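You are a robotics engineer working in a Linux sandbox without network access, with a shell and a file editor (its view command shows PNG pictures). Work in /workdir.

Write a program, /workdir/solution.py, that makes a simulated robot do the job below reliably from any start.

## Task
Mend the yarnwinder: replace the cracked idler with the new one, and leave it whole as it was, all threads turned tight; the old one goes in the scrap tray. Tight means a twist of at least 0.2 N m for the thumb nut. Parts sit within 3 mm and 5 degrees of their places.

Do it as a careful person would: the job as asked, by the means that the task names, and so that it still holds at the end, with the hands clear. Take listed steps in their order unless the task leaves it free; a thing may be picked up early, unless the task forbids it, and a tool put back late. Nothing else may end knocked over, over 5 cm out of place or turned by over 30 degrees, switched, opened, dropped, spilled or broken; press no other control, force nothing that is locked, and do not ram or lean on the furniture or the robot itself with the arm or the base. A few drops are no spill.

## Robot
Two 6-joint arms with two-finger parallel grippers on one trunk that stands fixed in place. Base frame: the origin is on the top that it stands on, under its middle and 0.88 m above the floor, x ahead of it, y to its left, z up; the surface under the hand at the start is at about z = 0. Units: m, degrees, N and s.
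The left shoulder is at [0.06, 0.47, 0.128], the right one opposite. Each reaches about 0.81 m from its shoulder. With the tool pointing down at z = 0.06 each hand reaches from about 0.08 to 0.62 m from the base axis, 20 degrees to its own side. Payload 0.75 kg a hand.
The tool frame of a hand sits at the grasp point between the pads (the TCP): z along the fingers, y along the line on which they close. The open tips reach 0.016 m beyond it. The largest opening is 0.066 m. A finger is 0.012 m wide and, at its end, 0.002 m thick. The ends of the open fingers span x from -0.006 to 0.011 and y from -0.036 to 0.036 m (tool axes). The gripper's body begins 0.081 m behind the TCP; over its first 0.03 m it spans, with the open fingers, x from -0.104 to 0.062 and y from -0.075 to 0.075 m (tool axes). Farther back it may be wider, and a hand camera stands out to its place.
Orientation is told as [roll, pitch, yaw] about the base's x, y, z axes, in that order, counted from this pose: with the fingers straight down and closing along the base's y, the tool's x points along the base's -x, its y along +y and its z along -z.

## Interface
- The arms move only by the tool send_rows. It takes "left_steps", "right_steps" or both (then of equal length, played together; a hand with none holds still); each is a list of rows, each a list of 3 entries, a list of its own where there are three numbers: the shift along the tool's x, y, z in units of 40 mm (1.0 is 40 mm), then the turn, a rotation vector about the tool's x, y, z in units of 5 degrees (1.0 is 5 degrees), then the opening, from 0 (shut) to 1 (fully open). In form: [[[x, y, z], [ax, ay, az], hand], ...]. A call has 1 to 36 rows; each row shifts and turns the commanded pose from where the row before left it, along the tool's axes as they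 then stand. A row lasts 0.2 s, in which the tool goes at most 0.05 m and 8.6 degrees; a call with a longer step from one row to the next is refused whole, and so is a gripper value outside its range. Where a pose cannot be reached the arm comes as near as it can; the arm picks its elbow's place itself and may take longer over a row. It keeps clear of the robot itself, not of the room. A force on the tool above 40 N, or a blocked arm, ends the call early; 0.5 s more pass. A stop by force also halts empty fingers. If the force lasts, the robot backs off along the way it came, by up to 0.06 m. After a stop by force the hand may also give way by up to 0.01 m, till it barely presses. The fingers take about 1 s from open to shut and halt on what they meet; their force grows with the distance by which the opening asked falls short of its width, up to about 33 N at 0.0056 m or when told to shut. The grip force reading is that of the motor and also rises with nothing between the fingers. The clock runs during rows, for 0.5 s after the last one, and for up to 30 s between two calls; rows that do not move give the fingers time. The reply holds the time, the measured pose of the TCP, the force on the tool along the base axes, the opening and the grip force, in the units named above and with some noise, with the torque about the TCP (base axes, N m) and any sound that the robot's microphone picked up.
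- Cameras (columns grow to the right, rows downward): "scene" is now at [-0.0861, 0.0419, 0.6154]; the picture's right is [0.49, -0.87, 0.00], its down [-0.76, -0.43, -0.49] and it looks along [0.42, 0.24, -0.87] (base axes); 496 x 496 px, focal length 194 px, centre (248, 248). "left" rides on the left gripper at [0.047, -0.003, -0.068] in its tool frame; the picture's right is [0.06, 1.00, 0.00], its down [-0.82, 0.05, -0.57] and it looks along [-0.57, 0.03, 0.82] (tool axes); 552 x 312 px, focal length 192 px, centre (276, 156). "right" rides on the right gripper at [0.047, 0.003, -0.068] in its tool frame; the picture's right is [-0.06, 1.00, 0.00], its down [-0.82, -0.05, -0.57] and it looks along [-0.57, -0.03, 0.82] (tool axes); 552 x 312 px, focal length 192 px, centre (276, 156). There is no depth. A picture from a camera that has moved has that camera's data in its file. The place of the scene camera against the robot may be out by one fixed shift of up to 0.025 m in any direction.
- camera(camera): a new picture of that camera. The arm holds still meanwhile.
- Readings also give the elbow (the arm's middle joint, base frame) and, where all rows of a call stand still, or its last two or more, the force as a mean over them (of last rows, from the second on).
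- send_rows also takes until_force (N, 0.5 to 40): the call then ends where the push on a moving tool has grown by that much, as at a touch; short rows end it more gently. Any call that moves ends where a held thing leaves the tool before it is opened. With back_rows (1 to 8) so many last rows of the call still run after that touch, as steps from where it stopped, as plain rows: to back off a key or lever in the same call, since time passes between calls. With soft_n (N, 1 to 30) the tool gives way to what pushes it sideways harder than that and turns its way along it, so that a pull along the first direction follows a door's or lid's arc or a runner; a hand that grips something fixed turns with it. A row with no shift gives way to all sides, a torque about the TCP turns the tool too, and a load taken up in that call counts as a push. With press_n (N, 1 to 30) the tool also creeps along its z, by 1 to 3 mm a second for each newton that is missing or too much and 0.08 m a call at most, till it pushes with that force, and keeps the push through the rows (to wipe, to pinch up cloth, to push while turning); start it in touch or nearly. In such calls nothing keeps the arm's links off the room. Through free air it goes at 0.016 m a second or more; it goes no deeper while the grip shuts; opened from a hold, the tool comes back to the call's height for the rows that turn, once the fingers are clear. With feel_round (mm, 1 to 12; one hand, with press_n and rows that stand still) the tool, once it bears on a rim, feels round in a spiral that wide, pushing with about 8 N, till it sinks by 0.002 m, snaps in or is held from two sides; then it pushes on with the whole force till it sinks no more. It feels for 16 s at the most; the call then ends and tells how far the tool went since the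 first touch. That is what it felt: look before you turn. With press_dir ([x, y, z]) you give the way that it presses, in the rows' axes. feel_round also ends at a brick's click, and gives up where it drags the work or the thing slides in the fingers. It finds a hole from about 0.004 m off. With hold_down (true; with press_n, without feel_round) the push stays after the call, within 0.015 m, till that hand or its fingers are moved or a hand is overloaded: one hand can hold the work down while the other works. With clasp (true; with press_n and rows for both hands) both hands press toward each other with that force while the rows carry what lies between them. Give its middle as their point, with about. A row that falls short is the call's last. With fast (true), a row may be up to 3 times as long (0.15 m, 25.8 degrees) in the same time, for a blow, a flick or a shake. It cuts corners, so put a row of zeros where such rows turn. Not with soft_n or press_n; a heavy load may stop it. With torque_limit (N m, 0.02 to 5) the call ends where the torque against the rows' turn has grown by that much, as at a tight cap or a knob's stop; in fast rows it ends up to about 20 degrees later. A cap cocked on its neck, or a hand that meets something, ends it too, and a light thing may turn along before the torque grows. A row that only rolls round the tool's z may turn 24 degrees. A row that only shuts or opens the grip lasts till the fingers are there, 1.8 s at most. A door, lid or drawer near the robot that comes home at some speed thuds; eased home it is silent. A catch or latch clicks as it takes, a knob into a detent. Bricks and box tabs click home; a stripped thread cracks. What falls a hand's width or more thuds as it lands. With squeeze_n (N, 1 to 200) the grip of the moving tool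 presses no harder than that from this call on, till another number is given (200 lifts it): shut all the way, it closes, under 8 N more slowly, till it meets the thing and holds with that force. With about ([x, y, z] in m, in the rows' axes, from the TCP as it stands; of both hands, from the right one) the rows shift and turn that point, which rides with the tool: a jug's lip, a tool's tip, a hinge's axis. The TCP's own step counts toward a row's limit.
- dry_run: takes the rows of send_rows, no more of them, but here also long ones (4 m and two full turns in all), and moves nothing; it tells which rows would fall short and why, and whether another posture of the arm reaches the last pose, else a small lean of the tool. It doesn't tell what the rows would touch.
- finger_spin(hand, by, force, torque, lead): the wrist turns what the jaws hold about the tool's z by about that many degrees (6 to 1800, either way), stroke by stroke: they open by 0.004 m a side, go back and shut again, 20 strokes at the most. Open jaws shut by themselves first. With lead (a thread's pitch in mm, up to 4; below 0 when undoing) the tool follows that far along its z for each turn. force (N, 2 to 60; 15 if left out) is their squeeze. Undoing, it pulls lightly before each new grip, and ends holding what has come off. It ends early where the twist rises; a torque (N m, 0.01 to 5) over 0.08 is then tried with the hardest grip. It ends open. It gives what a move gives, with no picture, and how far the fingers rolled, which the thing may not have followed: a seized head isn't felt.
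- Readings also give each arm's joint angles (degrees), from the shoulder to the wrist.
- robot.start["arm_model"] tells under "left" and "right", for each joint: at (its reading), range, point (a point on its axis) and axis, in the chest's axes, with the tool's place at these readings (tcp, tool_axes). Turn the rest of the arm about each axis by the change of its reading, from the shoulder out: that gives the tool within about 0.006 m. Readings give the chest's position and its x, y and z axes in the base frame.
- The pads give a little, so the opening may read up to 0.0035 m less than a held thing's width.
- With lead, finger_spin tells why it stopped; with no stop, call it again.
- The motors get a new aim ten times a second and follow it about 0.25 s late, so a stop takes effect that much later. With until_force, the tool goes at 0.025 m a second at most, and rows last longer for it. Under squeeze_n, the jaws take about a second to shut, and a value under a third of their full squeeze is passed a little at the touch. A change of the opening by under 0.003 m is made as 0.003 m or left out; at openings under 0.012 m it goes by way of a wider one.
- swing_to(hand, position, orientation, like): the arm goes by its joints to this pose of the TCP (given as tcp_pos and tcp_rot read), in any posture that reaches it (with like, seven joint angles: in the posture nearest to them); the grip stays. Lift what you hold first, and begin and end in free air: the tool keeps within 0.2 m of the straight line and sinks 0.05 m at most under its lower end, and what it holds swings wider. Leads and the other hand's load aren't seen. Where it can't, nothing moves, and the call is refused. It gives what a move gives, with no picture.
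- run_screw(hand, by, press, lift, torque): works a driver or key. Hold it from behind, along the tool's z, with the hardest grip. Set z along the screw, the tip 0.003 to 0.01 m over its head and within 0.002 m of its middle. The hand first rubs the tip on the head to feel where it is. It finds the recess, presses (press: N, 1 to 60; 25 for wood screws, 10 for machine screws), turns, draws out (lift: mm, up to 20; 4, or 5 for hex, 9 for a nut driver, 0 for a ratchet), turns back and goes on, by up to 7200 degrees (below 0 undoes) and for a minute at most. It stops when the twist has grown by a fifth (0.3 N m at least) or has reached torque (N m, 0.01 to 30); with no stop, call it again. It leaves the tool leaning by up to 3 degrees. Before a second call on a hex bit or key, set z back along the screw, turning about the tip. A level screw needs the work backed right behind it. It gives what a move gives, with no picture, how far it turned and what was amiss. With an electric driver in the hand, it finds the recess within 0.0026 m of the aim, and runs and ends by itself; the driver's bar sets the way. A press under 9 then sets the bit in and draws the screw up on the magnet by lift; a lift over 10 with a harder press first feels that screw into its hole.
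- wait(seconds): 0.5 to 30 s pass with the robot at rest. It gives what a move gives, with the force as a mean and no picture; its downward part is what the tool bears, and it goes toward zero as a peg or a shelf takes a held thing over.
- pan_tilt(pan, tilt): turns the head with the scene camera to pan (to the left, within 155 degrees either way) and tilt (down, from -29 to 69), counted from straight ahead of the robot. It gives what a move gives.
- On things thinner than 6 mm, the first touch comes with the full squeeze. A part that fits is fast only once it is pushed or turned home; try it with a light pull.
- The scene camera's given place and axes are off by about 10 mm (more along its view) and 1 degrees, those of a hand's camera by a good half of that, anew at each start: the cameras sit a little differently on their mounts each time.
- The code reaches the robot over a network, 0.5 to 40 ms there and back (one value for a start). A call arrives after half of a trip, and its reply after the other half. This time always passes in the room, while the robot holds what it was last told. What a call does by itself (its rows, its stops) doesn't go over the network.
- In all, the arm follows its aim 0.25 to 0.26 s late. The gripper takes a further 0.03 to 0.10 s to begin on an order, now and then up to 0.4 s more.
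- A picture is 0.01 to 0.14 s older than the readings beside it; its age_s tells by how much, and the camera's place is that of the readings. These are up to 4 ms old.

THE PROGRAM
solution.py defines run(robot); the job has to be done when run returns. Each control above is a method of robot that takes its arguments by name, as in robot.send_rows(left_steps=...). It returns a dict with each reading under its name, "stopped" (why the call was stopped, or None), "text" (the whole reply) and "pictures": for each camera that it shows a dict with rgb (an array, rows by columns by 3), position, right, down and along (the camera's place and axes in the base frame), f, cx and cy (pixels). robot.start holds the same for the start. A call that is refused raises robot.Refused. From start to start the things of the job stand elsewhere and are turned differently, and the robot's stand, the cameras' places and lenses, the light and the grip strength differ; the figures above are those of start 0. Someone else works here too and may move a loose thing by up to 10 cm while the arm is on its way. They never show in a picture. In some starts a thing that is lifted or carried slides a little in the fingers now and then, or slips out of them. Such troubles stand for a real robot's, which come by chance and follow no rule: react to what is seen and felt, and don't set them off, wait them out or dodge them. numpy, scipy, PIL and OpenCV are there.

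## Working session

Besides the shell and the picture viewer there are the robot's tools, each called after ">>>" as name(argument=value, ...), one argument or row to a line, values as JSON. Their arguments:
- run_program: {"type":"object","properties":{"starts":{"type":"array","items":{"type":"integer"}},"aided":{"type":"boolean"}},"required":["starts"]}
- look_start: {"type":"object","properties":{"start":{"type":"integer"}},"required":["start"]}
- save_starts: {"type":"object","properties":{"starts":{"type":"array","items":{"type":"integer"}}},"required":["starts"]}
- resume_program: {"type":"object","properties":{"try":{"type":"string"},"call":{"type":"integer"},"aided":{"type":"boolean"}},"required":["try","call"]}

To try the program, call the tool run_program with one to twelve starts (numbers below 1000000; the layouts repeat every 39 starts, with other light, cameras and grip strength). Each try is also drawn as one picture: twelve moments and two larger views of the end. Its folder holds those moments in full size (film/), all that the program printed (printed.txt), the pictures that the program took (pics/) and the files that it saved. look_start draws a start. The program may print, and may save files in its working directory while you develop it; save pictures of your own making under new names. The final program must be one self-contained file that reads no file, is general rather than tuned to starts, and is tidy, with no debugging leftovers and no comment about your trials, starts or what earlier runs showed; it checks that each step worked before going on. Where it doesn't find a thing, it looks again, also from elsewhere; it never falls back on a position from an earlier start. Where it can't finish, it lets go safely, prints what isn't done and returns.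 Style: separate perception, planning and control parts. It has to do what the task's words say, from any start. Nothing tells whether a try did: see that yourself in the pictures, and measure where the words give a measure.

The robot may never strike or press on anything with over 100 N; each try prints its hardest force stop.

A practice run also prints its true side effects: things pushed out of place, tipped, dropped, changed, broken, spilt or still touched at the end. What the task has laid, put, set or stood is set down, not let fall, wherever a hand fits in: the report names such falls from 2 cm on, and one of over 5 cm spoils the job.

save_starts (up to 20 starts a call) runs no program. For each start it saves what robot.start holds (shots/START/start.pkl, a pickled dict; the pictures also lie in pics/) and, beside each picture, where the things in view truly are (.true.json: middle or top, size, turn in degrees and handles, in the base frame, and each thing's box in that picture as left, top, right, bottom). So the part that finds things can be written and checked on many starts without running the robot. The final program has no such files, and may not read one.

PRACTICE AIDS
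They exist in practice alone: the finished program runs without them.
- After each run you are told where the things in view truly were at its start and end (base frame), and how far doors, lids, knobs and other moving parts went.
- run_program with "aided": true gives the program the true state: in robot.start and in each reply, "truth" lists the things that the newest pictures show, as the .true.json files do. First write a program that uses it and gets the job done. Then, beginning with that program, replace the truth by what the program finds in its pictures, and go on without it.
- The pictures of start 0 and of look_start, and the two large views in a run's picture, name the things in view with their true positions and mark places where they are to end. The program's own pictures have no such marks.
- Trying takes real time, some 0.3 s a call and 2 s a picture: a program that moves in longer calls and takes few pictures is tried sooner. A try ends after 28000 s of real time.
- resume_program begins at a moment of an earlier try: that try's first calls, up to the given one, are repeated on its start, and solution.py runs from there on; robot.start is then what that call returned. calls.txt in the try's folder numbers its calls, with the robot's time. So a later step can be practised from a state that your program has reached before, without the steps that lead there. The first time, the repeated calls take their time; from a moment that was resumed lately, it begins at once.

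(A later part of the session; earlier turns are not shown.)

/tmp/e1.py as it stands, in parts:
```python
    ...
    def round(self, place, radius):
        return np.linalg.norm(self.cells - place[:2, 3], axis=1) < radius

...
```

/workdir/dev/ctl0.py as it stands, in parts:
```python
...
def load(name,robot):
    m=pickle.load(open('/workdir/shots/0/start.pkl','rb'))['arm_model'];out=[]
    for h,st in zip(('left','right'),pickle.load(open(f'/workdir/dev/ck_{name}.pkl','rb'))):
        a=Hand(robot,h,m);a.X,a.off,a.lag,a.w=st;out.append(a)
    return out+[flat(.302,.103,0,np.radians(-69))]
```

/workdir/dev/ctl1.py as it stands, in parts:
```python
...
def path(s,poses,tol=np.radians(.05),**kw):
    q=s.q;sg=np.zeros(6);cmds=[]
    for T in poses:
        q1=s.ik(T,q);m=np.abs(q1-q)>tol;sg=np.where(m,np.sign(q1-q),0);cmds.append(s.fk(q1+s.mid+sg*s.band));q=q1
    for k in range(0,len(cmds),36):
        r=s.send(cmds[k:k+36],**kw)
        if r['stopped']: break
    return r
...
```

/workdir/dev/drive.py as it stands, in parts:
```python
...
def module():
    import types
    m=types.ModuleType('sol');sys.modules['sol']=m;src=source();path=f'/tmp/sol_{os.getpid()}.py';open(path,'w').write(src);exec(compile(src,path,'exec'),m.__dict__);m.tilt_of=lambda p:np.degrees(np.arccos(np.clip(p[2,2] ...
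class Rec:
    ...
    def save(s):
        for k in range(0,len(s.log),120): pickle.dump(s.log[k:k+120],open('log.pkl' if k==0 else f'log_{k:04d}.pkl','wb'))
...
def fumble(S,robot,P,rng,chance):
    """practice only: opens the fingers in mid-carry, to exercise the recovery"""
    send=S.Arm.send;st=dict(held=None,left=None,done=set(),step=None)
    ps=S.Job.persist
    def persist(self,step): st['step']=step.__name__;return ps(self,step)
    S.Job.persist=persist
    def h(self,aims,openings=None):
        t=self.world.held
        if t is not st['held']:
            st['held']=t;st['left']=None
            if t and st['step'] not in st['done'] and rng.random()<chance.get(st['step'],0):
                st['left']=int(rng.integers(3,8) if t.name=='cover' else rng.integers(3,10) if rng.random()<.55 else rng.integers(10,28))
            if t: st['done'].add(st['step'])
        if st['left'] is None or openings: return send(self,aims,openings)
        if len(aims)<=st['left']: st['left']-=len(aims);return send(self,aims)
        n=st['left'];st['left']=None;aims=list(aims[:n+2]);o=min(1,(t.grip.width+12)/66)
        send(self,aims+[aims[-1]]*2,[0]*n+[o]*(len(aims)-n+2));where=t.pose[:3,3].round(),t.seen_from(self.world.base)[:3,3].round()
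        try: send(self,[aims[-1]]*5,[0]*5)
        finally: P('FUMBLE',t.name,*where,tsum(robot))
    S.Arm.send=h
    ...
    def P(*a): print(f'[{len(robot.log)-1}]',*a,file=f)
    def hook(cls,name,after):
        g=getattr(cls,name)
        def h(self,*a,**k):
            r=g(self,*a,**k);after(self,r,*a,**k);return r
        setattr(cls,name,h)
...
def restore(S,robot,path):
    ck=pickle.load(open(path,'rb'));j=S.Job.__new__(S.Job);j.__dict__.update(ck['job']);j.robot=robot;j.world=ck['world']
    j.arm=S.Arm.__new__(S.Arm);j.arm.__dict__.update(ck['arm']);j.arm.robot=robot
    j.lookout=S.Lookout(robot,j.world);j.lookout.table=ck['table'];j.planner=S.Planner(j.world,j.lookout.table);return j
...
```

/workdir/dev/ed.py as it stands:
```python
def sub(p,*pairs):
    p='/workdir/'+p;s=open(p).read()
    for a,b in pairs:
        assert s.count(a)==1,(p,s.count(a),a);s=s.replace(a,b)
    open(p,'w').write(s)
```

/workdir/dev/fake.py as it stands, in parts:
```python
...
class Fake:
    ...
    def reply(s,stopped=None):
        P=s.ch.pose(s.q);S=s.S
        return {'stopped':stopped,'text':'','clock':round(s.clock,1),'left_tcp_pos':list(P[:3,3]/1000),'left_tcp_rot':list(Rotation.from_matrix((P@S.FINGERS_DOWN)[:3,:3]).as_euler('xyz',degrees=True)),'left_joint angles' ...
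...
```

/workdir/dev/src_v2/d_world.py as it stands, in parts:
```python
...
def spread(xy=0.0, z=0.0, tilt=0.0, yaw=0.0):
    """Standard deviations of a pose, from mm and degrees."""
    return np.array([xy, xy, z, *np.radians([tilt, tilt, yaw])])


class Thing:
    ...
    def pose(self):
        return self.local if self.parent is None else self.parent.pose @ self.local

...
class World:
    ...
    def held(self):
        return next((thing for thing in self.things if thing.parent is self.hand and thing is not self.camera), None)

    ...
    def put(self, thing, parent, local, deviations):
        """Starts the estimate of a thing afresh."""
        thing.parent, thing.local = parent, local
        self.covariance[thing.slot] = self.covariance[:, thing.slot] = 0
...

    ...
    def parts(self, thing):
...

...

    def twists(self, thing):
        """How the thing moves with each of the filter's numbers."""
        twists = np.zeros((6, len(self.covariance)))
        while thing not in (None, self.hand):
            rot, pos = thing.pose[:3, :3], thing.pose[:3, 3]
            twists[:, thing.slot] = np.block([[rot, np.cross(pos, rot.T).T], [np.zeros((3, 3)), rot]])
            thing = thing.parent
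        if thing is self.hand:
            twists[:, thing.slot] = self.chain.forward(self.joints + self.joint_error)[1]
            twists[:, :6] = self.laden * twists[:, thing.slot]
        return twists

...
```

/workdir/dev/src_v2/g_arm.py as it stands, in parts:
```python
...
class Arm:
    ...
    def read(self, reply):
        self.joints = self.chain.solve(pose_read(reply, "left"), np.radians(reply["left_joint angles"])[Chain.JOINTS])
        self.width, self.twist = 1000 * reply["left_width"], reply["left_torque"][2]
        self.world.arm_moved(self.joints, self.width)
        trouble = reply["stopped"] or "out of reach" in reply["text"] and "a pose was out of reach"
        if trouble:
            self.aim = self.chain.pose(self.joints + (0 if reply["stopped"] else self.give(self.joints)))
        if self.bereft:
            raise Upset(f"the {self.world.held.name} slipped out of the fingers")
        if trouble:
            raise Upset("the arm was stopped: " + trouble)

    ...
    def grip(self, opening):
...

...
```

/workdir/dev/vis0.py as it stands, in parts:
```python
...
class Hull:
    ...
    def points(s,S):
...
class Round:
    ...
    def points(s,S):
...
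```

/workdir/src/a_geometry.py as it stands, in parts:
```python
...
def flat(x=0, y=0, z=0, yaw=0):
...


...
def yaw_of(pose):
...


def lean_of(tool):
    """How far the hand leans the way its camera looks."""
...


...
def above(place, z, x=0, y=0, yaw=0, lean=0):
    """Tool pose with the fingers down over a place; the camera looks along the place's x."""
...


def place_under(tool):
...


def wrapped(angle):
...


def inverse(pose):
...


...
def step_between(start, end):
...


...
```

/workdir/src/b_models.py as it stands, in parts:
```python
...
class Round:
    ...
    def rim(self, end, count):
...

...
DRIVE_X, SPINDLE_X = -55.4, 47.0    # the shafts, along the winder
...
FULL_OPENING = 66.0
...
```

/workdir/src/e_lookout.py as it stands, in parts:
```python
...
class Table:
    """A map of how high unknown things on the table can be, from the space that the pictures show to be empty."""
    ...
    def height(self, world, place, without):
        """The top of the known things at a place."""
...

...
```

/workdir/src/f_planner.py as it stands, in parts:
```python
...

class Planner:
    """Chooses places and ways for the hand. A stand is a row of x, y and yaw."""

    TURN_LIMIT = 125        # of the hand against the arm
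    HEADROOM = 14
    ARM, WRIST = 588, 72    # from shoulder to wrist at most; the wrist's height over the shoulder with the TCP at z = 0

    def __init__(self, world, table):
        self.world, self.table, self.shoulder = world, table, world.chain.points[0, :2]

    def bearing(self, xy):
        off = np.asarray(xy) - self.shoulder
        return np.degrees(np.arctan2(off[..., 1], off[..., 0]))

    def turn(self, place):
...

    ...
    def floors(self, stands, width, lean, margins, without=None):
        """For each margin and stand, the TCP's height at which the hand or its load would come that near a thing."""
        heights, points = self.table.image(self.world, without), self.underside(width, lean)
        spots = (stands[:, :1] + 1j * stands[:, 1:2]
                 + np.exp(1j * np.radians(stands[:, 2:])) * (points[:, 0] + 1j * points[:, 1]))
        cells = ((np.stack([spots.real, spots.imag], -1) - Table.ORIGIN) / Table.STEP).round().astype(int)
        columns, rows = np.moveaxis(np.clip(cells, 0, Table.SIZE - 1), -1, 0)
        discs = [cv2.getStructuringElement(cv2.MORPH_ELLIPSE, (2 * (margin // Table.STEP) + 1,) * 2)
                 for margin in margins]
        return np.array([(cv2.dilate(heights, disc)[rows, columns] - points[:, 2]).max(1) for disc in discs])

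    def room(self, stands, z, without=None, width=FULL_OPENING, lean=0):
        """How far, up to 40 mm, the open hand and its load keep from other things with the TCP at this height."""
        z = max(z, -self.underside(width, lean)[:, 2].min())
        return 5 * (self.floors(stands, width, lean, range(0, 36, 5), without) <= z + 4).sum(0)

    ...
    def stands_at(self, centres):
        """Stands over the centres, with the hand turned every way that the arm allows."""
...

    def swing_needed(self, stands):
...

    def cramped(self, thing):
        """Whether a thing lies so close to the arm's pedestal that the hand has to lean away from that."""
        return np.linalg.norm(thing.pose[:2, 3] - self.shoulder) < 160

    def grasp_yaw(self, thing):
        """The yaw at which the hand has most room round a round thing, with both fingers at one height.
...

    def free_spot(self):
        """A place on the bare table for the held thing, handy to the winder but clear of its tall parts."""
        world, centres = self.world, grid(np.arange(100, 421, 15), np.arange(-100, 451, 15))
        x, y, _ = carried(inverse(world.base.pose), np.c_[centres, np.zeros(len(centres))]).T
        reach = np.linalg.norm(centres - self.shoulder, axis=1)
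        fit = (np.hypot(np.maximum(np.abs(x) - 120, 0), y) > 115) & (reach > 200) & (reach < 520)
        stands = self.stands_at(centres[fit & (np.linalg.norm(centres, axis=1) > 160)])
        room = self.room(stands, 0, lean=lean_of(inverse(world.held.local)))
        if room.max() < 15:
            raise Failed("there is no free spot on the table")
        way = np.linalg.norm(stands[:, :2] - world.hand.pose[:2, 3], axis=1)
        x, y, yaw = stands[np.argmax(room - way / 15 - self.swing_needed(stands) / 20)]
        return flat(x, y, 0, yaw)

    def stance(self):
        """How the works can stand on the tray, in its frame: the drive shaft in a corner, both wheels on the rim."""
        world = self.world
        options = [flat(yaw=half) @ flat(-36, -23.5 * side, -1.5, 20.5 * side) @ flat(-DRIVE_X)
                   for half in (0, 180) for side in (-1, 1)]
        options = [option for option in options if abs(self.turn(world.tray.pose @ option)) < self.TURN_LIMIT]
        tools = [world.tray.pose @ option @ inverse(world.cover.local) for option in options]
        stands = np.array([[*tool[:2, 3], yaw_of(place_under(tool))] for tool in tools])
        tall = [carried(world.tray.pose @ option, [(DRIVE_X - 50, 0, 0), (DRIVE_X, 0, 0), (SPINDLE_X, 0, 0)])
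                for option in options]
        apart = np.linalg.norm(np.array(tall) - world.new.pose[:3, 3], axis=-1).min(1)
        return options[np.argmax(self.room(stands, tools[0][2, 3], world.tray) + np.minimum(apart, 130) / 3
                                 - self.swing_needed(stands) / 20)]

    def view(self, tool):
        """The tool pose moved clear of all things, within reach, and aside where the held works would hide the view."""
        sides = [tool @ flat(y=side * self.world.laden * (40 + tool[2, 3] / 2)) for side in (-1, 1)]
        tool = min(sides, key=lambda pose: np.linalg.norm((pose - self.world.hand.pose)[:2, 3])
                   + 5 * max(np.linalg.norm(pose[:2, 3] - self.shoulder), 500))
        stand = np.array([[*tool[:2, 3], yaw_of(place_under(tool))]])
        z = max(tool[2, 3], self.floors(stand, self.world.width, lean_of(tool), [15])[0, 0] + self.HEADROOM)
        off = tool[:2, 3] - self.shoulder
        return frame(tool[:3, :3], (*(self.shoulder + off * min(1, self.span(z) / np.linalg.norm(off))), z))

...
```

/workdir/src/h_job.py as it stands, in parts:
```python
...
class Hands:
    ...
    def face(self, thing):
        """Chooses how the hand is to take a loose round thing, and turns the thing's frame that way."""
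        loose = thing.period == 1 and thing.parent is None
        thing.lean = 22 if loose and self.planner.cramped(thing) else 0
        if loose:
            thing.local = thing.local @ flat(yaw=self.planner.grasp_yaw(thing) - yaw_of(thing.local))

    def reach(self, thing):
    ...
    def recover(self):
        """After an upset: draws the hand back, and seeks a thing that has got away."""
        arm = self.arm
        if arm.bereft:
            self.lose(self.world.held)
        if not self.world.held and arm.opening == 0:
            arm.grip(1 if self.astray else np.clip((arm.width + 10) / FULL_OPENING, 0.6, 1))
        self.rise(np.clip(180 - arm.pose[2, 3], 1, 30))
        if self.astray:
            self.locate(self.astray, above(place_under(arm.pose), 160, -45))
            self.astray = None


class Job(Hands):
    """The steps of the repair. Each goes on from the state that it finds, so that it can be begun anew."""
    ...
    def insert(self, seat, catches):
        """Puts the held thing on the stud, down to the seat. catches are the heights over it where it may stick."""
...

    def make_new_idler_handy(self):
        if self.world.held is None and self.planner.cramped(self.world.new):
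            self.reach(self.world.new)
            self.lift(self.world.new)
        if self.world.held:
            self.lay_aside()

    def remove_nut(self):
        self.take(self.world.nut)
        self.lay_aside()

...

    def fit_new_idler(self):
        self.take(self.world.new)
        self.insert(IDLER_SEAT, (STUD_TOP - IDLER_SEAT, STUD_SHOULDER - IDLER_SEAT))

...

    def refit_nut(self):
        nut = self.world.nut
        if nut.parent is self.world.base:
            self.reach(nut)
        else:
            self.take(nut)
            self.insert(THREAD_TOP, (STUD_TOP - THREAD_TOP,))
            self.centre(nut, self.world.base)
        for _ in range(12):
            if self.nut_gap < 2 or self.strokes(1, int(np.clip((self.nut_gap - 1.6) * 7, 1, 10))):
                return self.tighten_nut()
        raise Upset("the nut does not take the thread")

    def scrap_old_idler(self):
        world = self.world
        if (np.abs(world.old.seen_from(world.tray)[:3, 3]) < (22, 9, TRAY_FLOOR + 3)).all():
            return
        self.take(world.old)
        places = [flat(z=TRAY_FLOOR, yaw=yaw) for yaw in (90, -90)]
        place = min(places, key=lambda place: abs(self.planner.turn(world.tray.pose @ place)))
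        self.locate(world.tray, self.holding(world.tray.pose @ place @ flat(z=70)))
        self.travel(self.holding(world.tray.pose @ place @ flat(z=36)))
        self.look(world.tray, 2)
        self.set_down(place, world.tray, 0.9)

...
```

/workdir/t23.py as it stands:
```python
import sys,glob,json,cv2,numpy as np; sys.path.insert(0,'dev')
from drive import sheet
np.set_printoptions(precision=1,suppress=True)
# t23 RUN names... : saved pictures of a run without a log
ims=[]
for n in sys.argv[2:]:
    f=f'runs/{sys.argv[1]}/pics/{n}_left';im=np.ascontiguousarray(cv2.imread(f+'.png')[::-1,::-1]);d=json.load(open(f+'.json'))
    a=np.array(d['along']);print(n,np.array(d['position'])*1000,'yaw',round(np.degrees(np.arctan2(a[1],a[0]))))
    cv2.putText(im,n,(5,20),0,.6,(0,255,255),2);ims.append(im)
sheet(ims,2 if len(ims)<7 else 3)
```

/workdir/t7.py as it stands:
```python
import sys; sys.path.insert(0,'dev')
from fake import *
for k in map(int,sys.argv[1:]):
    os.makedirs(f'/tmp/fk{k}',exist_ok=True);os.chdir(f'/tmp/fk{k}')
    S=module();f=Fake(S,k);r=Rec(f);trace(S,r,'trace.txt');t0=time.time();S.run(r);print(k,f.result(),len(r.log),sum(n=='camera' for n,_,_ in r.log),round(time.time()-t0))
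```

View /workdir/v/a.png

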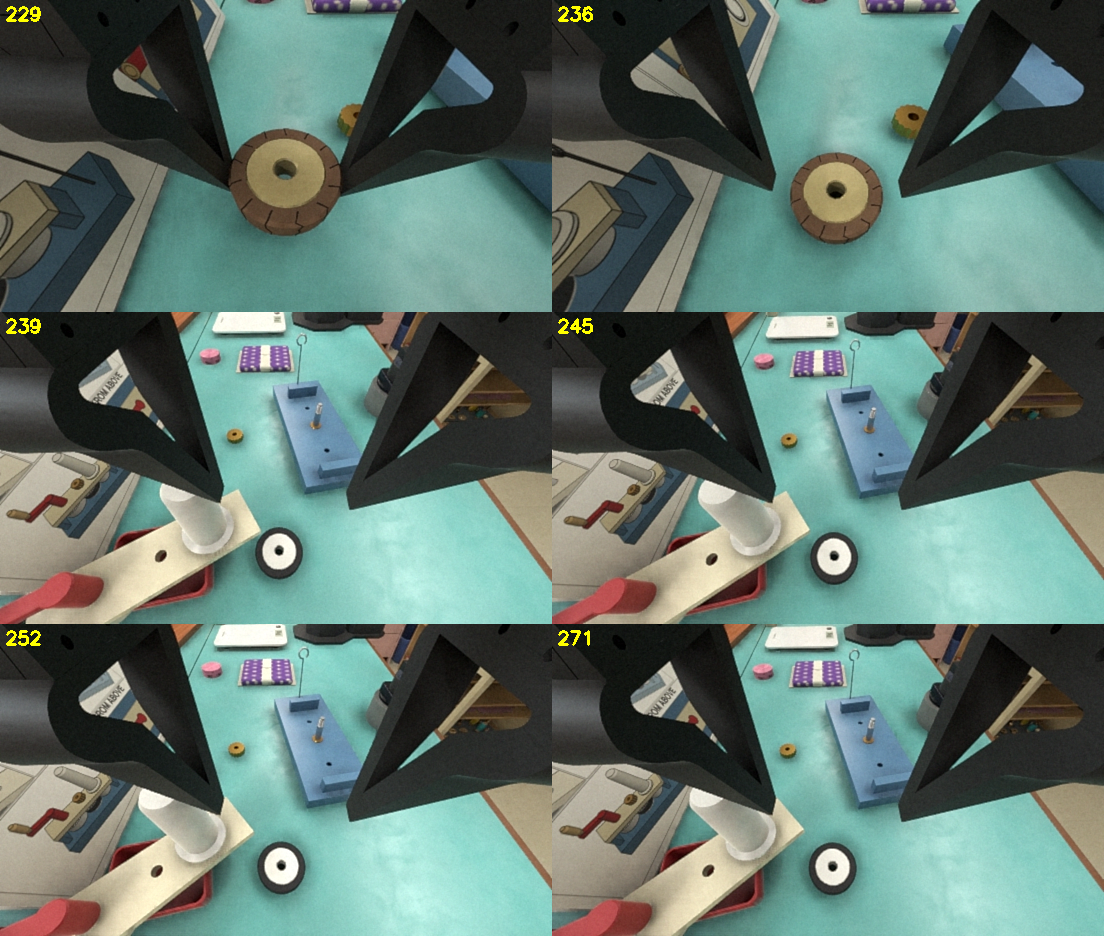

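```bash
cd /workdir; cat dev/fake.py | cut -c1-260 | head -70; python3 - <<'EOF'
import glob,json,numpy as np
np.set_printoptions(precision=0,suppress=True)
for f in sorted(glob.glob('/workdir/runs/046_start368/pics/*_left.json')):
    d=json.load(open(f));a=np.array(d['along']);print(f[-13:-10],(np.array(d['position'])*1000).round().astype(int).tolist(),round(np.degrees(np.arctan2(a[1],a[0]))),end=' | ')
EOF
```

```text
"""kinematic stand-in for the robot, to test the program's logic offline"""
from drive import *
import json,cv2
from scipy.spatial.transform import Rotation
class Fake:
    class Refused(Exception): pass
    def __init__(s,S,k,events=None):
        s.S=S;s.start=st=pickle.load(open(f'/workdir/shots/{k}/start.pkl','rb'));s.events=events or (lambda s:None);s.n=0
        t={x['name']:x for x in json.load(open(f'/workdir/shots/{k}/pics/000_scene.true.json'))['things'] if 'centre' in x}
        s.ch=S.Chain(st['arm_model']['left'],st['chest position']);s.w=w=S.World(s.ch,S.inverse(S.pose_read(st,'left'))@S.camera_pose(st['pictures']['left']),S.camera_pose(st['pictures']['scene']))
        s.q=s.ch.solve(S.pose_read(st,'left'),np.radians(st['left_joint angles'])[S.Chain.JOINTS]);s.width=65.9;w.arm_moved(s.q,s.width);s.aim=s.ch.pose(s.q)
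        S.Lookout(None,w).find_fingers(S.Picture(st['pictures']['left'],w.camera));s.rng=np.random.default_rng(k)
        w.bias=np.radians(s.rng.normal(size=6)*[.5,.5,.5,2,2,2]);w.sag*=0
        assemble(S,w,tpose(S,t['wheel cover'],5.5));w.put(w.tray,None,tpose(S,t['scrap tray']),S.spread());w.put(w.new,None,tpose(S,t['new idler']),S.spread())
        s.turning=None;s.twist=0;s.tight=0;s.clock=0;s.lost=False
    def reply(s,stopped=None):
        P=s.ch.pose(s.q);S=s.S
        return {'stopped':stopped,'text':'','clock':round(s.clock,1),'left_tcp_pos':list(P[:3,3]/1000),'left_tcp_rot':list(Rotation.from_matrix((P@S.FINGERS_DOWN)[:3,:3]).as_euler('xyz',degrees=True)),'left_joint angles':list(np.insert(np.degrees(s.q),2,0)),'l
    def support(s,t):
        S,w=s.S,s.w;b=t.seen_from(w.base);y=t.seen_from(w.tray);r=np.linalg.norm(b[:2,3])
        if r<12:
            seat,top={'nut':(62.3,66.5),'cover':(0,20.5)}.get(t.name,(27,66.5))
            return (w.base,seat) if r<1.3 or b[2,3]<top-1 else (None,top)
        if t is w.cover: return None,-1.5
        if w.cover.parent is w.base and -100<b[0,3]<90 and abs(b[1,3])<26: return None,55
        if -108<b[0,3]<130 and abs(b[1,3])<47: return None,24
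        return (w.tray,4) if (np.abs(y[:2,3])<(25,12)).all() else (None,0)
    def row(s,o):
        S,w=s.S,s.w;tool,tw=s.ch.forward(s.q);give=np.radians([0,-1,-.3,0,0,0])+w.laden*4.4/137e3*tw.T@(0,0,1,tool[1,3],-tool[0,3],0)
        a=s.ch.solve(s.aim,s.q)-give;F=S.Arm.FRICTION;q=np.clip(s.q,a-F,a+F);old=w.hand.pose;t=w.held
        if t:
            z=s.support(t)[1];w.arm_moved(q,s.width);d=z-t.pose[2,3]
            if d>0: q=s.ch.solve(S.flat(z=d)@s.ch.pose(q),q)
        s.q=q;w.arm_moved(q,s.width);s.twist=.02;s.clock+=.2
        if s.turning is not None:
            d=S.wrapped(S.yaw_of(S.place_under(w.hand.pose))-S.yaw_of(S.place_under(old)));up=w.hand.pose[2,3]-s.z0
            if s.turning is w.crank: w.crank.local=w.crank.local@S.flat(yaw=d)
            else:
                z=w.nut.local[2,3]+d/360*1.25*.95-s.tight;s.tight=max(0,55-z);w.nut.local=S.flat(z=np.clip(z,55,62.3));s.twist=.1+s.tight/1.25*360*.015
                if up>2:
                    if z>62.25: w.nut.local=S.flat(z=62.3+up);w.attach(w.nut,w.hand,S.spread());s.turning=None
                    else: s.q=s.ch.solve(S.flat(z=2-up)@s.ch.pose(q),q);w.arm_moved(s.q,s.width)
        if o>0:
            if t:
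                p,z=s.support(t);fall=t.pose[2,3]-z
                if fall>2: print('   FAKE: fall',t.name,round(fall,1))
                P=S.flat(z=z)@S.levelled(t.pose);w.put(t,p,S.flat(z=z) if p is w.base else P if p is None else S.inverse(p.pose)@P,S.spread())
            s.turning=None;s.width=65.9*o
        elif not t and s.turning is None:
            s.width=0
            for t in (w.nut,w.cover,w.old,w.new,w.crank):
                m=S.step_between(S.above(t.pose,t.grip.z,t.grip.x),w.hand.pose)
                if np.abs(m[:3]).max()<8:
                    s.width=t.grip.width;s.z0=w.hand.pose[2,3]
                    if t is w.crank or t is w.nut and t.parent is w.base: s.turning=t
                    else:
                        if t.period==1 and t.parent is None: t.local=S.flat(*t.pose[:3,3],S.yaw_of(S.place_under(w.hand.pose)))
                        w.attach(t,w.hand,S.spread())
                    break
        w.arm_moved(s.q,s.width)
    def send_rows(s,left_steps):
        s.n+=1;s.events(s)
        assert len(left_steps)<=36
        for sh,tu,o in left_steps:
            sh,tu=np.array(sh)*40,np.array(tu)*5
            if np.linalg.norm(sh)>50 or np.linalg.norm(tu)>(24 if np.abs(np.r_[sh,tu[:2]]).max()<1e-6 else 8.6): raise s.Refused(f'step {sh} {tu}')
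            s.aim=s.S.nudged(s.aim,np.r_[sh,np.radians(tu)]);s.row(o)
        assert abs(s.q[5])<np.radians(170)
        return s.reply()
    def swing_to(s,hand,position,orientation,like=None):
000 [207, 329, 428] 4 | 004 [228, 216, 337] -75 | 006 [228, 216, 338] -75 | 008 [225, 186, 282] -33 | 011 [282, 201, 285] -116 | 013 [240, 274, 259] -75 | 017 [253, 410, 342] -46 | 021 [142, 322, 295] -18 | 025 [259, 164, 240] -74 | 028 [259, 164, 168] -75 | 031 [258, 164, 142] -75 | 054 [258, 163, 145] -74 | 073 [258, 163, 146] -74 | 091 [258, 164, 149] -74 | 108 [258, 164, 150] -74 | 125 [258, 164, 151] -75 | 153 [258, 164, 153] -75 | 157 [259, 164, 164] -75 | 161 [132, 175, 111] -90 | 167 [130, 176, 117] -90 | 171 [256, 176, 232] -74 | 174 [256, 178, 155] -75 | 177 [257, 176, 130] -75 | 186 [257, 176, 141] -75 | 190 [427, 342, 362] -112 | 192 [427, 340, 359] -114 | 201 [353, 393, 152] -116 | 206 [258, 163, 212] -75 | 209 [258, 164, 138] -76 | 211 [259, 164, 114] -76 | 217 [259, 161, 124] -75 | 220 [122, 288, 112] -104 | 227 [120, 287, 117] -104 | 230 [218, 337, 225] -73 | 237 [216, 336, 224] -73 | 241 [216, 337, 116] -73 | 244 [215, 336, 89] -74 | 248 [215, 335, 103] -74 | 252 [260, 160, 192] -75 | 254 [260, 160, 188] -74 | 256 [260, 162, 161] -75 | 264 [259, 162, 117] -75 | 267 [356, 390, 228] -118 | 271 [350, 386, 154] -111 | 277 [350, 384, 129] -111 | 286 [353, 383, 144] -110 | 290 [355, 194, 188] -75 | 294 [285, 174, 159] -111 | 296 [232, 163, 157] -41 | 314 [285, 175, 159] -111 | 317 [232, 163, 157] -40 | 329 [256, 171, 134] -72 | 332 [237, 276, 240] -74 | 333 [237, 276, 240] -74 | 337 [262, 225, 255] -91 | 340 [260, 222, 180] -91 | 342 [260, 223, 156] -92 | 351 [236, 273, 240] -74 | 352 [236, 274, 240] -74 | 355 [131, 175, 190] -89 | 358 [131, 175, 115] -90 | 362 [132, 175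, 192] -89 | 365 [134, 222, 310] -67 | 369 [215, 102, 117] -131 | 372 [215, 102, 90] -131 | 381 [216, 101, 101] -132 | 384 [259, 166, 241] -75 | 386 [258, 167, 188] -75 | 388 [258, 166, 165] -75 | 398 [258, 166, 153] -75 | 399 [258, 166, 153] -75 | 414 [259, 164, 153] -75 | 428 [259, 164, 153] -76 | 444 [259, 164, 151] -76 | 462 [258, 166, 148] -76 | 475 [259, 165, 148] -76 | 539 [259, 165, 146] -75 | 544 [108, 290, 190] -89 | 547 [110, 293, 115] -90 | 551 [110, 291, 90] -90 | 555 [111, 291, 102] -90 | 558 [278, 356, 162] -2 | 560 [279, 355, 125] -2 | 566 [277, 355, 118] -4 | 569 [239, 272, 237] -74 | 570 [239, 272, 237] -74 | 
```

```bash
cd /workdir; cat > t24.py <<'EOF'
import glob,json,sys,numpy as np
for f in sorted(glob.glob(f'/workdir/runs/{sys.argv[1]}/pics/*_left.json')):
    d=json.load(open(f));a=np.array(d['along']);k=int(f[-13:-10])
    if int(sys.argv[2])<=k<=int(sys.argv[3]): print(k,(np.array(d['position'])*1000).round().astype(int).tolist(),round(np.degrees(np.arctan2(a[1],a[0]))),end=' | ')
print()
EOF
python3 t24.py 046_start371 240 520; python3 t24.py 046_start365 480 600
```

```text
242 [246, 372, 191] -137 | 245 [245, 369, 112] -139 | 250 [246, 369, 88] -139 | 257 [249, 366, 104] -137 | 260 [323, 161, 195] -98 | 262 [323, 161, 188] -98 | 264 [324, 161, 165] -98 | 278 [323, 160, 120] -97 | 282 [333, 265, 230] 86 | 286 [337, 265, 154] 87 | 289 [337, 264, 128] 86 | 298 [339, 264, 144] 85 | 303 [231, 199, 193] -99 | 308 [354, 165, 156] -133 | 310 [301, 171, 157] -64 | 323 [354, 166, 157] -133 | 325 [300, 172, 158] -64 | 344 [357, 174, 155] -129 | 346 [302, 180, 156] -69 | 364 [356, 177, 153] -128 | 366 [303, 183, 154] -70 | 387 [234, 218, 181] -98 | 394 [356, 182, 144] -126 | 396 [303, 188, 147] -72 | 409 [331, 190, 121] -100 | 412 [350, 274, 235] -100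 | 413 [350, 274, 235] -100 | 416 [353, 219, 255] -113 | 420 [351, 218, 179] -113 | 424 [350, 218, 156] -112 | 435 [351, 272, 239] -98 | 436 [351, 272, 239] -98 | 439 [190, 193, 191] -92 | 442 [192, 193, 115] -91 | 446 [191, 192, 92] -91 | 452 [192, 188, 104] -91 | 455 [325, 164, 238] -98 | 457 [323, 166, 188] -98 | 459 [323, 165, 167] -98 | 465 [323, 165, 154] -98 | 466 [323, 165, 154] -98 | 480 [324, 164, 154] -99 | 494 [324, 164, 153] -98 | 509 [324, 164, 153] -98 | 
486 [131, 145, 147] -57 | 493 [129, 145, 146] -55 | 502 [312, 84, 185] -37 | 505 [315, 85, 112] -36 | 511 [314, 84, 86] -36 | 516 [315, 82, 94] -36 | 519 [317, 276, 164] -13 | 521 [317, 277, 129] -12 | 527 [319, 277, 117] -12 | 530 [75, 245, 238] -57 | 531 [75, 245, 238] -57 | 
```

```bash
cd /workdir; python3 t23.py 046_start371 298 308 310 323 344 364 394 396 409 >/dev/null; cp v/a.png v/b.png; python3 t23.py 046_start365 516 519 521 527 >/dev/null
```

```text
(no output)
```

View /workdir/v/b.png

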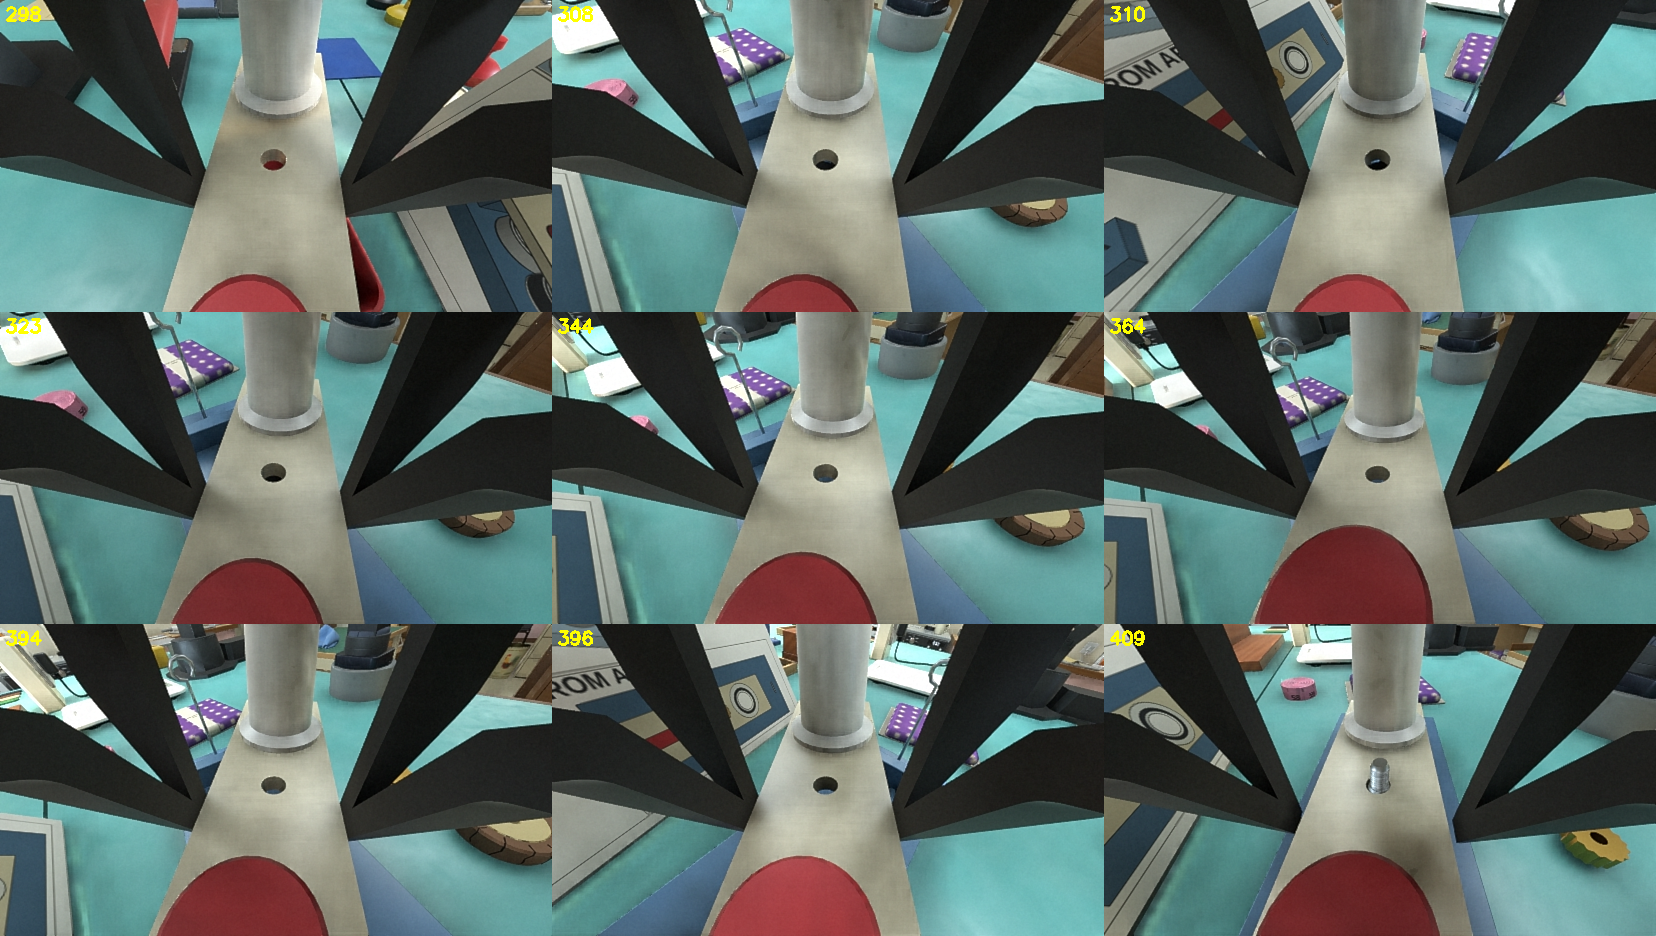

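View /workdir/v/a.png

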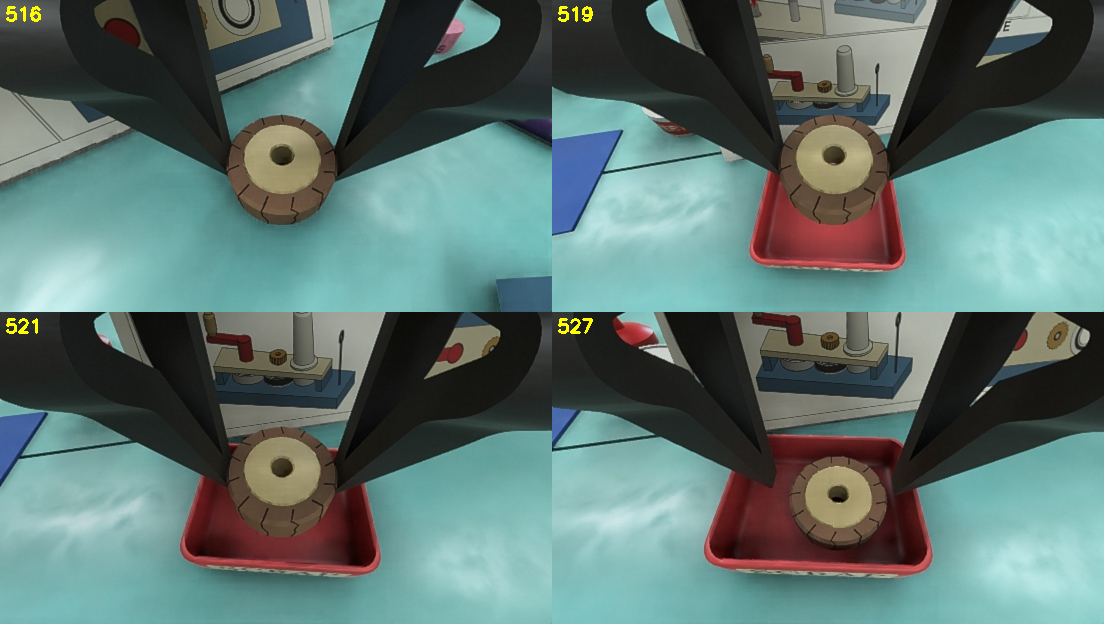

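```bash
cd /workdir; rm -rf dev/src_v3; cp -r src dev/src_v3; cat > /tmp/e1.py <<'EOF'
import sys; sys.path.insert(0,'dev')
from ed import sub
sub('src/d_world.py',('''    def twists(self, thing):
''','''    @contextlib.contextmanager
    def supposing(self, thing, parent, local):
        saved = self.save()
        self.put(thing, parent, local, spread())
        yield
        self.restore(saved)

    def twists(self, thing):
'''))
s=open('src/f_planner.py').read()
a=s.index('    def cramped(self, thing):');b=s.index('    def free_spot(self):')
s=s[:a]+'''    def knocks_at(self, stand, lean):
        """How often the hand has met something when it stood about so."""
        tool = above(flat(stand[0], stand[1], 0, stand[2]), 0, lean=lean)
        return sum(np.linalg.norm((knock - tool)[:2, 3]) < 30 and np.linalg.norm(step_between(knock, tool)[3:]) < 0.35
                   for knock in self.knocks)

    def approach(self, thing):
        """The yaw and lean at which the hand best comes down on a round thing, and the room that it has there.

        Both fingers should be at one height. The hand leans only where it finds no room upright. Near the
        pedestal it has to stay in line with the arm, and nearer still to lean away as well.
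        """
        stands, options = self.stands_at(thing.pose[None, :2, 3]), []
        distance = np.linalg.norm(stands[0, :2] - self.shoulder)
        slant = np.abs([flat(yaw=yaw)[:3, 1] @ thing.pose[:3, 2] for yaw in stands[:, 2]])
        turns = np.abs(wrapped(stands[:, 2] - self.bearing(stands[:, :2])))
        for lean in (self.LEAN,) if distance < 160 else (0, self.LEAN, -self.LEAN):
            room = self.room(stands, thing.pose[2, 3] + thing.grip.z, thing, thing.grip.opening * FULL_OPENING, lean)
            cramp = np.maximum(np.minimum(150 + turns, 198) - lean * np.cos(np.radians(turns)) - distance, 0)
            knocks = np.array([self.knocks_at(stand, lean) for stand in stands])
            merit = room + 40 * (room > 0) - 42 * (lean != 0) - 60 * (slant + knocks) - 4 * cramp
            options += zip(merit - self.swing_needed(stands) / 20, stands[:, 2], itertools.repeat(lean), room)
        return max(options)[1:]

'''+s[b:]
a=s.index('    def stance(self):');b=s.index('    def view(self, tool):')
s=s[:a]+'''    def leeway(self, stance):
        """The room that the upright hand has round the new idler while the works stand so on the tray."""
        world = self.world
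        with world.supposing(world.cover, world.tray, stance):
            _, lean, room = self.approach(world.new)
        return 0 if lean else room

    def stance(self):
        """How the works can stand on the tray, in its frame: the drive shaft in a corner, both wheels on the rim."""
        world = self.world
        grasp = above(flat(), world.cover.grip.z, world.cover.grip.x)

        def merit(option):
            tool = world.tray.pose @ option @ grasp
            with world.supposing(world.cover, world.hand, inverse(grasp)):
                room = self.room(np.array([[*tool[:2, 3], yaw_of(place_under(tool))]]), tool[2, 3], world.tray)[0]
            swing = abs(self.turn(world.tray.pose @ option) - self.turn(world.base.pose))
            return min(room, 25) + 25 * (room > 0) + 1.5 * np.clip(self.leeway(option), 0, 20) - swing / 20

        options = [flat(yaw=half) @ flat(-36, -23.5 * side, -1.5, 20.5 * side) @ flat(-DRIVE_X)
                   for half in (0, 180) for side in (-1, 1)]
        return max((option for option in options if abs(self.turn(world.tray.pose @ option)) < self.TURN_LIMIT), key=merit)

'''+s[b:]
open('src/f_planner.py','w').write(s)
sub('src/f_planner.py',
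('''    HEADROOM = 14
''','''    HEADROOM, LEAN = 14, 22
'''),
('''world, table, world.chain.points[0, :2]
''','''world, table, world.chain.points[0, :2]
        self.knocks = []        # tool poses at which the arm was stopped
'''),
('''        discs = [cv2.getStructuringElement(cv2.MORPH_ELLIPSE, (2 * (margin // Table.STEP) + 1,) * 2)
                 for margin in margins]
        return np.array([(cv2.dilate(heights, disc)[rows, columns] - points[:, 2]).max(1) for disc in discs])
''','''        return np.array([(grown(heights, margin // Table.STEP)[rows, columns] - points[:, 2]).max(1)
                         for margin in margins])
'''),
('''        """How far, up to 40 mm, the open hand and its load keep from other things with the TCP at this height."""
''','''        """How far, from -10 to 40 mm, the open hand and its load keep from other things with the TCP at this height."""
'''),
('''range(0, 36, 5), without) <= z + 4).sum(0)''','''range(-10, 36, 5), without) <= z + 4).sum(0) - 10'''),
('''class Planner:
''','''def grown(heights, cells):
    """A height map with all things on it wider by so many cells, or narrower below 0."""
    disc = cv2.getStructuringElement(cv2.MORPH_ELLIPSE, (2 * abs(cells) + 1,) * 2)
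    return cv2.dilate(heights, disc) if cells > 0 else cv2.erode(heights, disc)


class Planner:
'''),
('''        """A place on the bare table for the held thing, handy to the winder but clear of its tall parts."""
''','''        """A place on the bare table for the held thing, handy to the winder but clear of its tall parts.

        The new idler is also kept away from the tray, where the works are to stand.
        """
'''),
('''        room = self.room(stands, 0, lean=lean_of(inverse(world.held.local)))
''','''        room = np.minimum(self.room(stands, 0), self.room(stands, 0, lean=lean_of(inverse(world.held.local))))
'''),
('''        x, y, yaw = stands[np.argmax(room - way / 15 - self.swing_needed(stands) / 20)]
''','''        near_tray = np.maximum(200 - np.linalg.norm(stands[:, :2] - world.tray.pose[:2, 3], axis=1), 0)
        cost = way / 15 + self.swing_needed(stands) / 20 + (world.held is world.new) * near_tray / 3
        x, y, yaw = stands[np.argmax(np.where(room < 15, -np.inf, room - cost))]
'''))
sub('src/g_arm.py',
('''        trouble = reply["stopped"] or''','''        self.stopped = reply["stopped"]
        trouble = self.stopped or'''),
('''(0 if reply["stopped"] else''','''(0 if self.stopped else'''))
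sub('src/h_job.py',
('''        loose = thing.period == 1 and thing.parent is None
        thing.lean = 22 if loose and self.planner.cramped(thing) else 0
        if loose:
            thing.local = thing.local @ flat(yaw=self.planner.grasp_yaw(thing) - yaw_of(thing.local))
''','''        thing.lean = 0
        if thing.period == 1 and thing.parent is None:
            yaw, thing.lean, _ = self.planner.approach(thing)
            thing.local = thing.local @ flat(yaw=yaw - yaw_of(thing.local))
'''),
('''        arm = self.arm
        if arm.bereft:
''','''        arm = self.arm
        if arm.stopped:
            self.planner.knocks.append(arm.pose)
        if arm.bereft:
'''),
('''        if self.world.held is None and self.planner.cramped(self.world.new):
''','''        """Moves the new idler if it lies too near the pedestal or the place where the works are to stand."""
        if self.world.held is None and self.planner.leeway(self.planner.stance()) < 15:
'''))
EOF
python3 /tmp/e1.py; awk 'length>120{print FILENAME":"FNR": "$0}' src/*.py
cat > t25.py <<'EOF'
# planner choices at the checkpoints of earlier runs
import sys; sys.path.insert(0,'dev')
from drive import *
import glob
S=module()
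for d in sum([sorted(glob.glob(f'runs/{p}*')) for p in sys.argv[1:]],[]):
    out=[d[5:]]
    def at(n):
        f=glob.glob(f'{d}/ck_{n}_*')
        if not f: return None
        j=restore(S,None,f[0])
        for t in j.world.things: t.__dict__.setdefault('lean',0)
        return j
    try:
        j=at('make_new_idler_handy') or at('remove_nut');P=j.planner;w=j.world;t0=time.time();st=P.stance()
        out+=['stance',round(S.yaw_of(w.tray.pose@st)),'leeway',P.leeway(st),f'{time.time()-t0:.1f}s']
        for n,a in (('fit_new_idler','new'),('refit_nut','nut'),('scrap_old_idler','old')):
            j=at(n)
            if j: out+=['|',a,*np.round(j.planner.approach(getattr(j.world,a))).astype(int)]+(['was',round(S.yaw_of(j.world.cover.pose))] if a=='new' else [])
    except Exception as e: out+=[repr(e)[:60]]
    print(*out)
EOF
OMP_NUM_THREADS=1 python3 t25.py 040 041 042 043 044 045
```

```text
src/f_planner.py:165:         return max((option for option in options if abs(self.turn(world.tray.pose @ option)) < self.TURN_LIMIT), key=merit)
043_start72 AttributeError("'NoneType' object has no attribute 'planner'
044_start111 stance -16 leeway 0 0.1s | new -44 0 40 was -15 | nut -143 0 40 | old -27 0 30
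044_start175 stance -65 leeway 40 0.1s
044_start176 stance -60 leeway 35 0.1s | new -99 0 35 was 79 | nut -124 0 40 | old -118 0 40
044_start64 stance -32 leeway 15 0.1s | new 16 0 15 was -31 | nut -84 0 40 | old -75 0 40
044_start70 stance 60 leeway 15 0.1s | new 17 0 10 was -80 | nut -22 0 40 | old 22 0 40
044_start72 stance -17 leeway 0 0.0s | new -44 0 40 was -17 | nut -157 0 40 | old -41 0 35
045_start102 stance -70 leeway 30 0.1s | new 15 0 20 was -111 | nut -152 0 40 | old -40 0 40
045_start160 stance -75 leeway 40 0.1s | new -129 0 35 was -116 | nut -168 0 40 | old -116 0 35
045_start175 stance -64 leeway 40 0.1s | new -67 0 40 was -63 | nut -51 0 40 | old -22 0 40
045_start200 stance -77 leeway 35 0.1s | new -150 0 35 was -78 | nut -71 0 40 | old -46 0 40
045_start201 stance 72 leeway 35 0.1s | new 24 0 30 was -67 | nut -20 0 40 | old 8 0 40
045_start202 stance -75 leeway 40 0.1s | new -139 0 40 was -75 | nut -87 0 40 | old -129 0 40
045_start203 stance -94 leeway 20 0.1s | new -134 0 20 was -94 | nut -57 0 40 | old -138 0 40
045_start204 stance -109 leeway 30 0.1s | new -113 0 30 was -109 | nut -105 0 40 | old -187 0 40
045_start205 stance 46 leeway 35 0.1s | new -158 0 40 was 88 | nut -22 0 40 | old 38 0 35
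045_start206 stance -80 leeway 40 0.1s | new 23 0 40 was -79 | nut -124 0 40 | old -152 0 40
045_start207 stance -145 leeway -5 0.1s | new -44 -22 10 was -146 | nut -107 0 40 | old -97 0 40
045_start208 stance 4 leeway 15 0.0s | new 41 0 40 was -36 | nut -104 0 40 | old -64 0 40
```

```bash
cd /workdir; cat > t26.py <<'EOF'
# all stance options at checkpoints: yaw(turn) own room / leeway
import sys; sys.path.insert(0,'dev')
from drive import *
import glob
S=module()
def show(name,P,w):
    out=[name];grasp=S.above(S.flat(),w.cover.grip.z,w.cover.grip.x);best=P.stance()
    for o in [S.flat(yaw=half) @ S.flat(-36, -23.5 * side, -1.5, 20.5 * side) @ S.flat(-S.DRIVE_X) for half in (0, 180) for side in (-1, 1)]:
        if abs(P.turn(w.tray.pose@o))>125: continue
        tool=w.tray.pose@o@grasp
        with w.supposing(w.cover,w.hand,S.inverse(grasp)): room=P.room(np.array([[*tool[:2,3],S.yaw_of(S.place_under(tool))]]),tool[2,3],w.tray)[0]
        out+=['|',('*' if np.allclose(o,best) else ' ')+f'{S.yaw_of(w.tray.pose@o):4.0f}({P.turn(w.tray.pose@o):4.0f}) {room:3d}/{P.leeway(o):3d}']
    print(*out)
if __name__=='__main__':
  for d in sum([sorted(glob.glob(f'runs/{p}*')) for p in sys.argv[1:]],[]):
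    f=glob.glob(f'{d}/ck_make_new_idler_handy_*');j=restore(S,None,f[0]);show(d[5:].ljust(13),j.planner,j.world)
EOF
OMP_NUM_THREADS=1 python3 t26.py 044 045; sed -n '70,100p' dev/fake.py | cut -c1-240
```

```text
044_start111  | * -16(   5) -10/  0 |    25(  47) -10/  0
044_start175  |    74( 100)  40/ 40 |  -106( -76)  25/ 40 | * -65( -34)  35/ 40
044_start176  |    79( 105)  20/ 35 |  -101( -71)   5/ 40 | * -60( -29)  20/ 35
044_start64   | * -32( -11)  20/ 15 |     9(  31)   5/ 10
044_start70   | *  60(  87)  15/ 15 |  -120( -88)   5/  0 |   -79( -47)  15/ 15
044_start72   | * -17(   5) -10/  0 |    24(  48) -10/  0
045_start102  |    69(  98)  40/ 30 |  -111( -78)  35/ 25 | * -70( -36)  40/ 30
045_start160  |    64(  91)  25/ 35 |  -116( -85)  20/ 40 | * -75( -43)  25/ 40
045_start175  |    75( 100)  40/ 40 |  -105( -76)  25/ 40 | * -64( -34)  40/ 40
045_start200  |    62(  83)  40/ 15 |   103( 124)  40/ 40 |  -118( -91)  40/ 10 | * -77( -50)  40/ 35
045_start201  | *  72(  92)  25/ 35 |  -108( -83)  10/ 25 |   -67( -42)  35/ 30
045_start202  |    64(  89)  40/ 40 |  -116( -86)  25/ 30 | * -75( -44)  35/ 40
045_start203  |    45(  64)  40/ 20 |    86( 105)  30/ 35 |  -135(-110)  30/ 10 | * -94( -69)  40/ 20
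045_start204  |    30(  62)  -5/ 40 |    71( 103)  20/ 40 |  -150(-113)   5/ 30 | *-109( -72)  40/ 30
045_start205  | *  46(  72)  40/ 35 |    87( 113)  20/ 40 |  -134(-102)  35/ 15 |   -93( -61)  40/ 40
045_start206  |    59( 100)  20/ 40 |  -121( -77)  10/ 40 | * -80( -35)  25/ 40
045_start207  |    -6(  26)   5/ -5 |    35(  68)   0/ 25 | *-145(-109)  10/ -5
045_start208  |   -37( -10)  -5/ 40 | *   4(  32)  10/ 15
    def swing_to(s,hand,position,orientation,like=None):
        if hand=='left': s.aim=s.S.pose_read({'left_tcp_rot':orientation,'left_tcp_pos':position},'left');s.row(1)
        return s.reply()
    def camera(s,camera):
        S,w=s.S,s.w;shot=dict(s.start['pictures']['left']);H,W=shot['rgb'].shape[:2];px=S.grid(np.arange(W),np.arange(H))
        rays=np.c_[(px+.5-[shot['cx'],shot['cy']])/shot['f'],np.ones(len(px))];pa=S.cast(w.scene(w.camera)[1],rays)[1]
        im=np.array(list(S.PAINTS.values()),np.float32)[pa].reshape(H,W,3);im=cv2.GaussianBlur(im**2.2,(0,0),.7)**(1/2.2)
        shot['rgb']=np.clip(im+s.rng.normal(size=im.shape)*1.5,0,255).astype(np.uint8);return {'stopped':None,'pictures':{'left':shot}}
    def result(s):
        w=s.w;return ' '.join(f"{t.name}:{t.parent.name if t.parent else '-'}{t.local[2,3]:.0f}" for t in (w.nut,w.cover,w.old,w.new))+f' tight {s.tight/1.25*360*.015:.2f} crank {s.S.yaw_of(w.crank.local):.1f}'
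```

```bash
cd /workdir; cat > /tmp/e1.py <<'EOF'
import sys; sys.path.insert(0,'dev')
from ed import sub
sub('src/f_planner.py',
('''            swing = abs(self.turn(world.tray.pose @ option) - self.turn(world.base.pose))
''','''            turn = self.turn(world.tray.pose @ option)
            swing = abs(turn) + abs(turn - self.turn(world.base.pose))
'''),
('''        return max((option for option in options if abs(self.turn(world.tray.pose @ option)) < self.TURN_LIMIT), key=merit)
''','''        options = [option for option in options if abs(self.turn(world.tray.pose @ option)) < self.TURN_LIMIT]
        return max(options, key=merit)
'''))
sub('dev/drive.py',('''    ps=S.Job.persist
    def persist(self,step):
        P('STEP\'''','''    hook(S.Hands,'face',lambda self,r,t:t.period==1 and t.parent is None and P('  face',t.name,*np.round(self.planner.approach(t)),'at',t.pose[:3,3].round()))
    ps=S.Job.persist
    def persist(self,step):
        P('STEP\''''))
EOF
python3 /tmp/e1.py; (OMP_NUM_THREADS=1 python3 t7.py $(seq 117 136) > /tmp/f1.txt 2>&1 &  OMP_NUM_THREADS=1 python3 t7.py $(seq 137 155) > /tmp/f2.txt 2>&1; wait); cat /tmp/f1.txt /tmp/f2.txt | grep -v "tight at\|is mended"
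```

```text
Still running in the background as job /tmp/bash_jobs.1000/e52d17caf887 (pid 6181).
```

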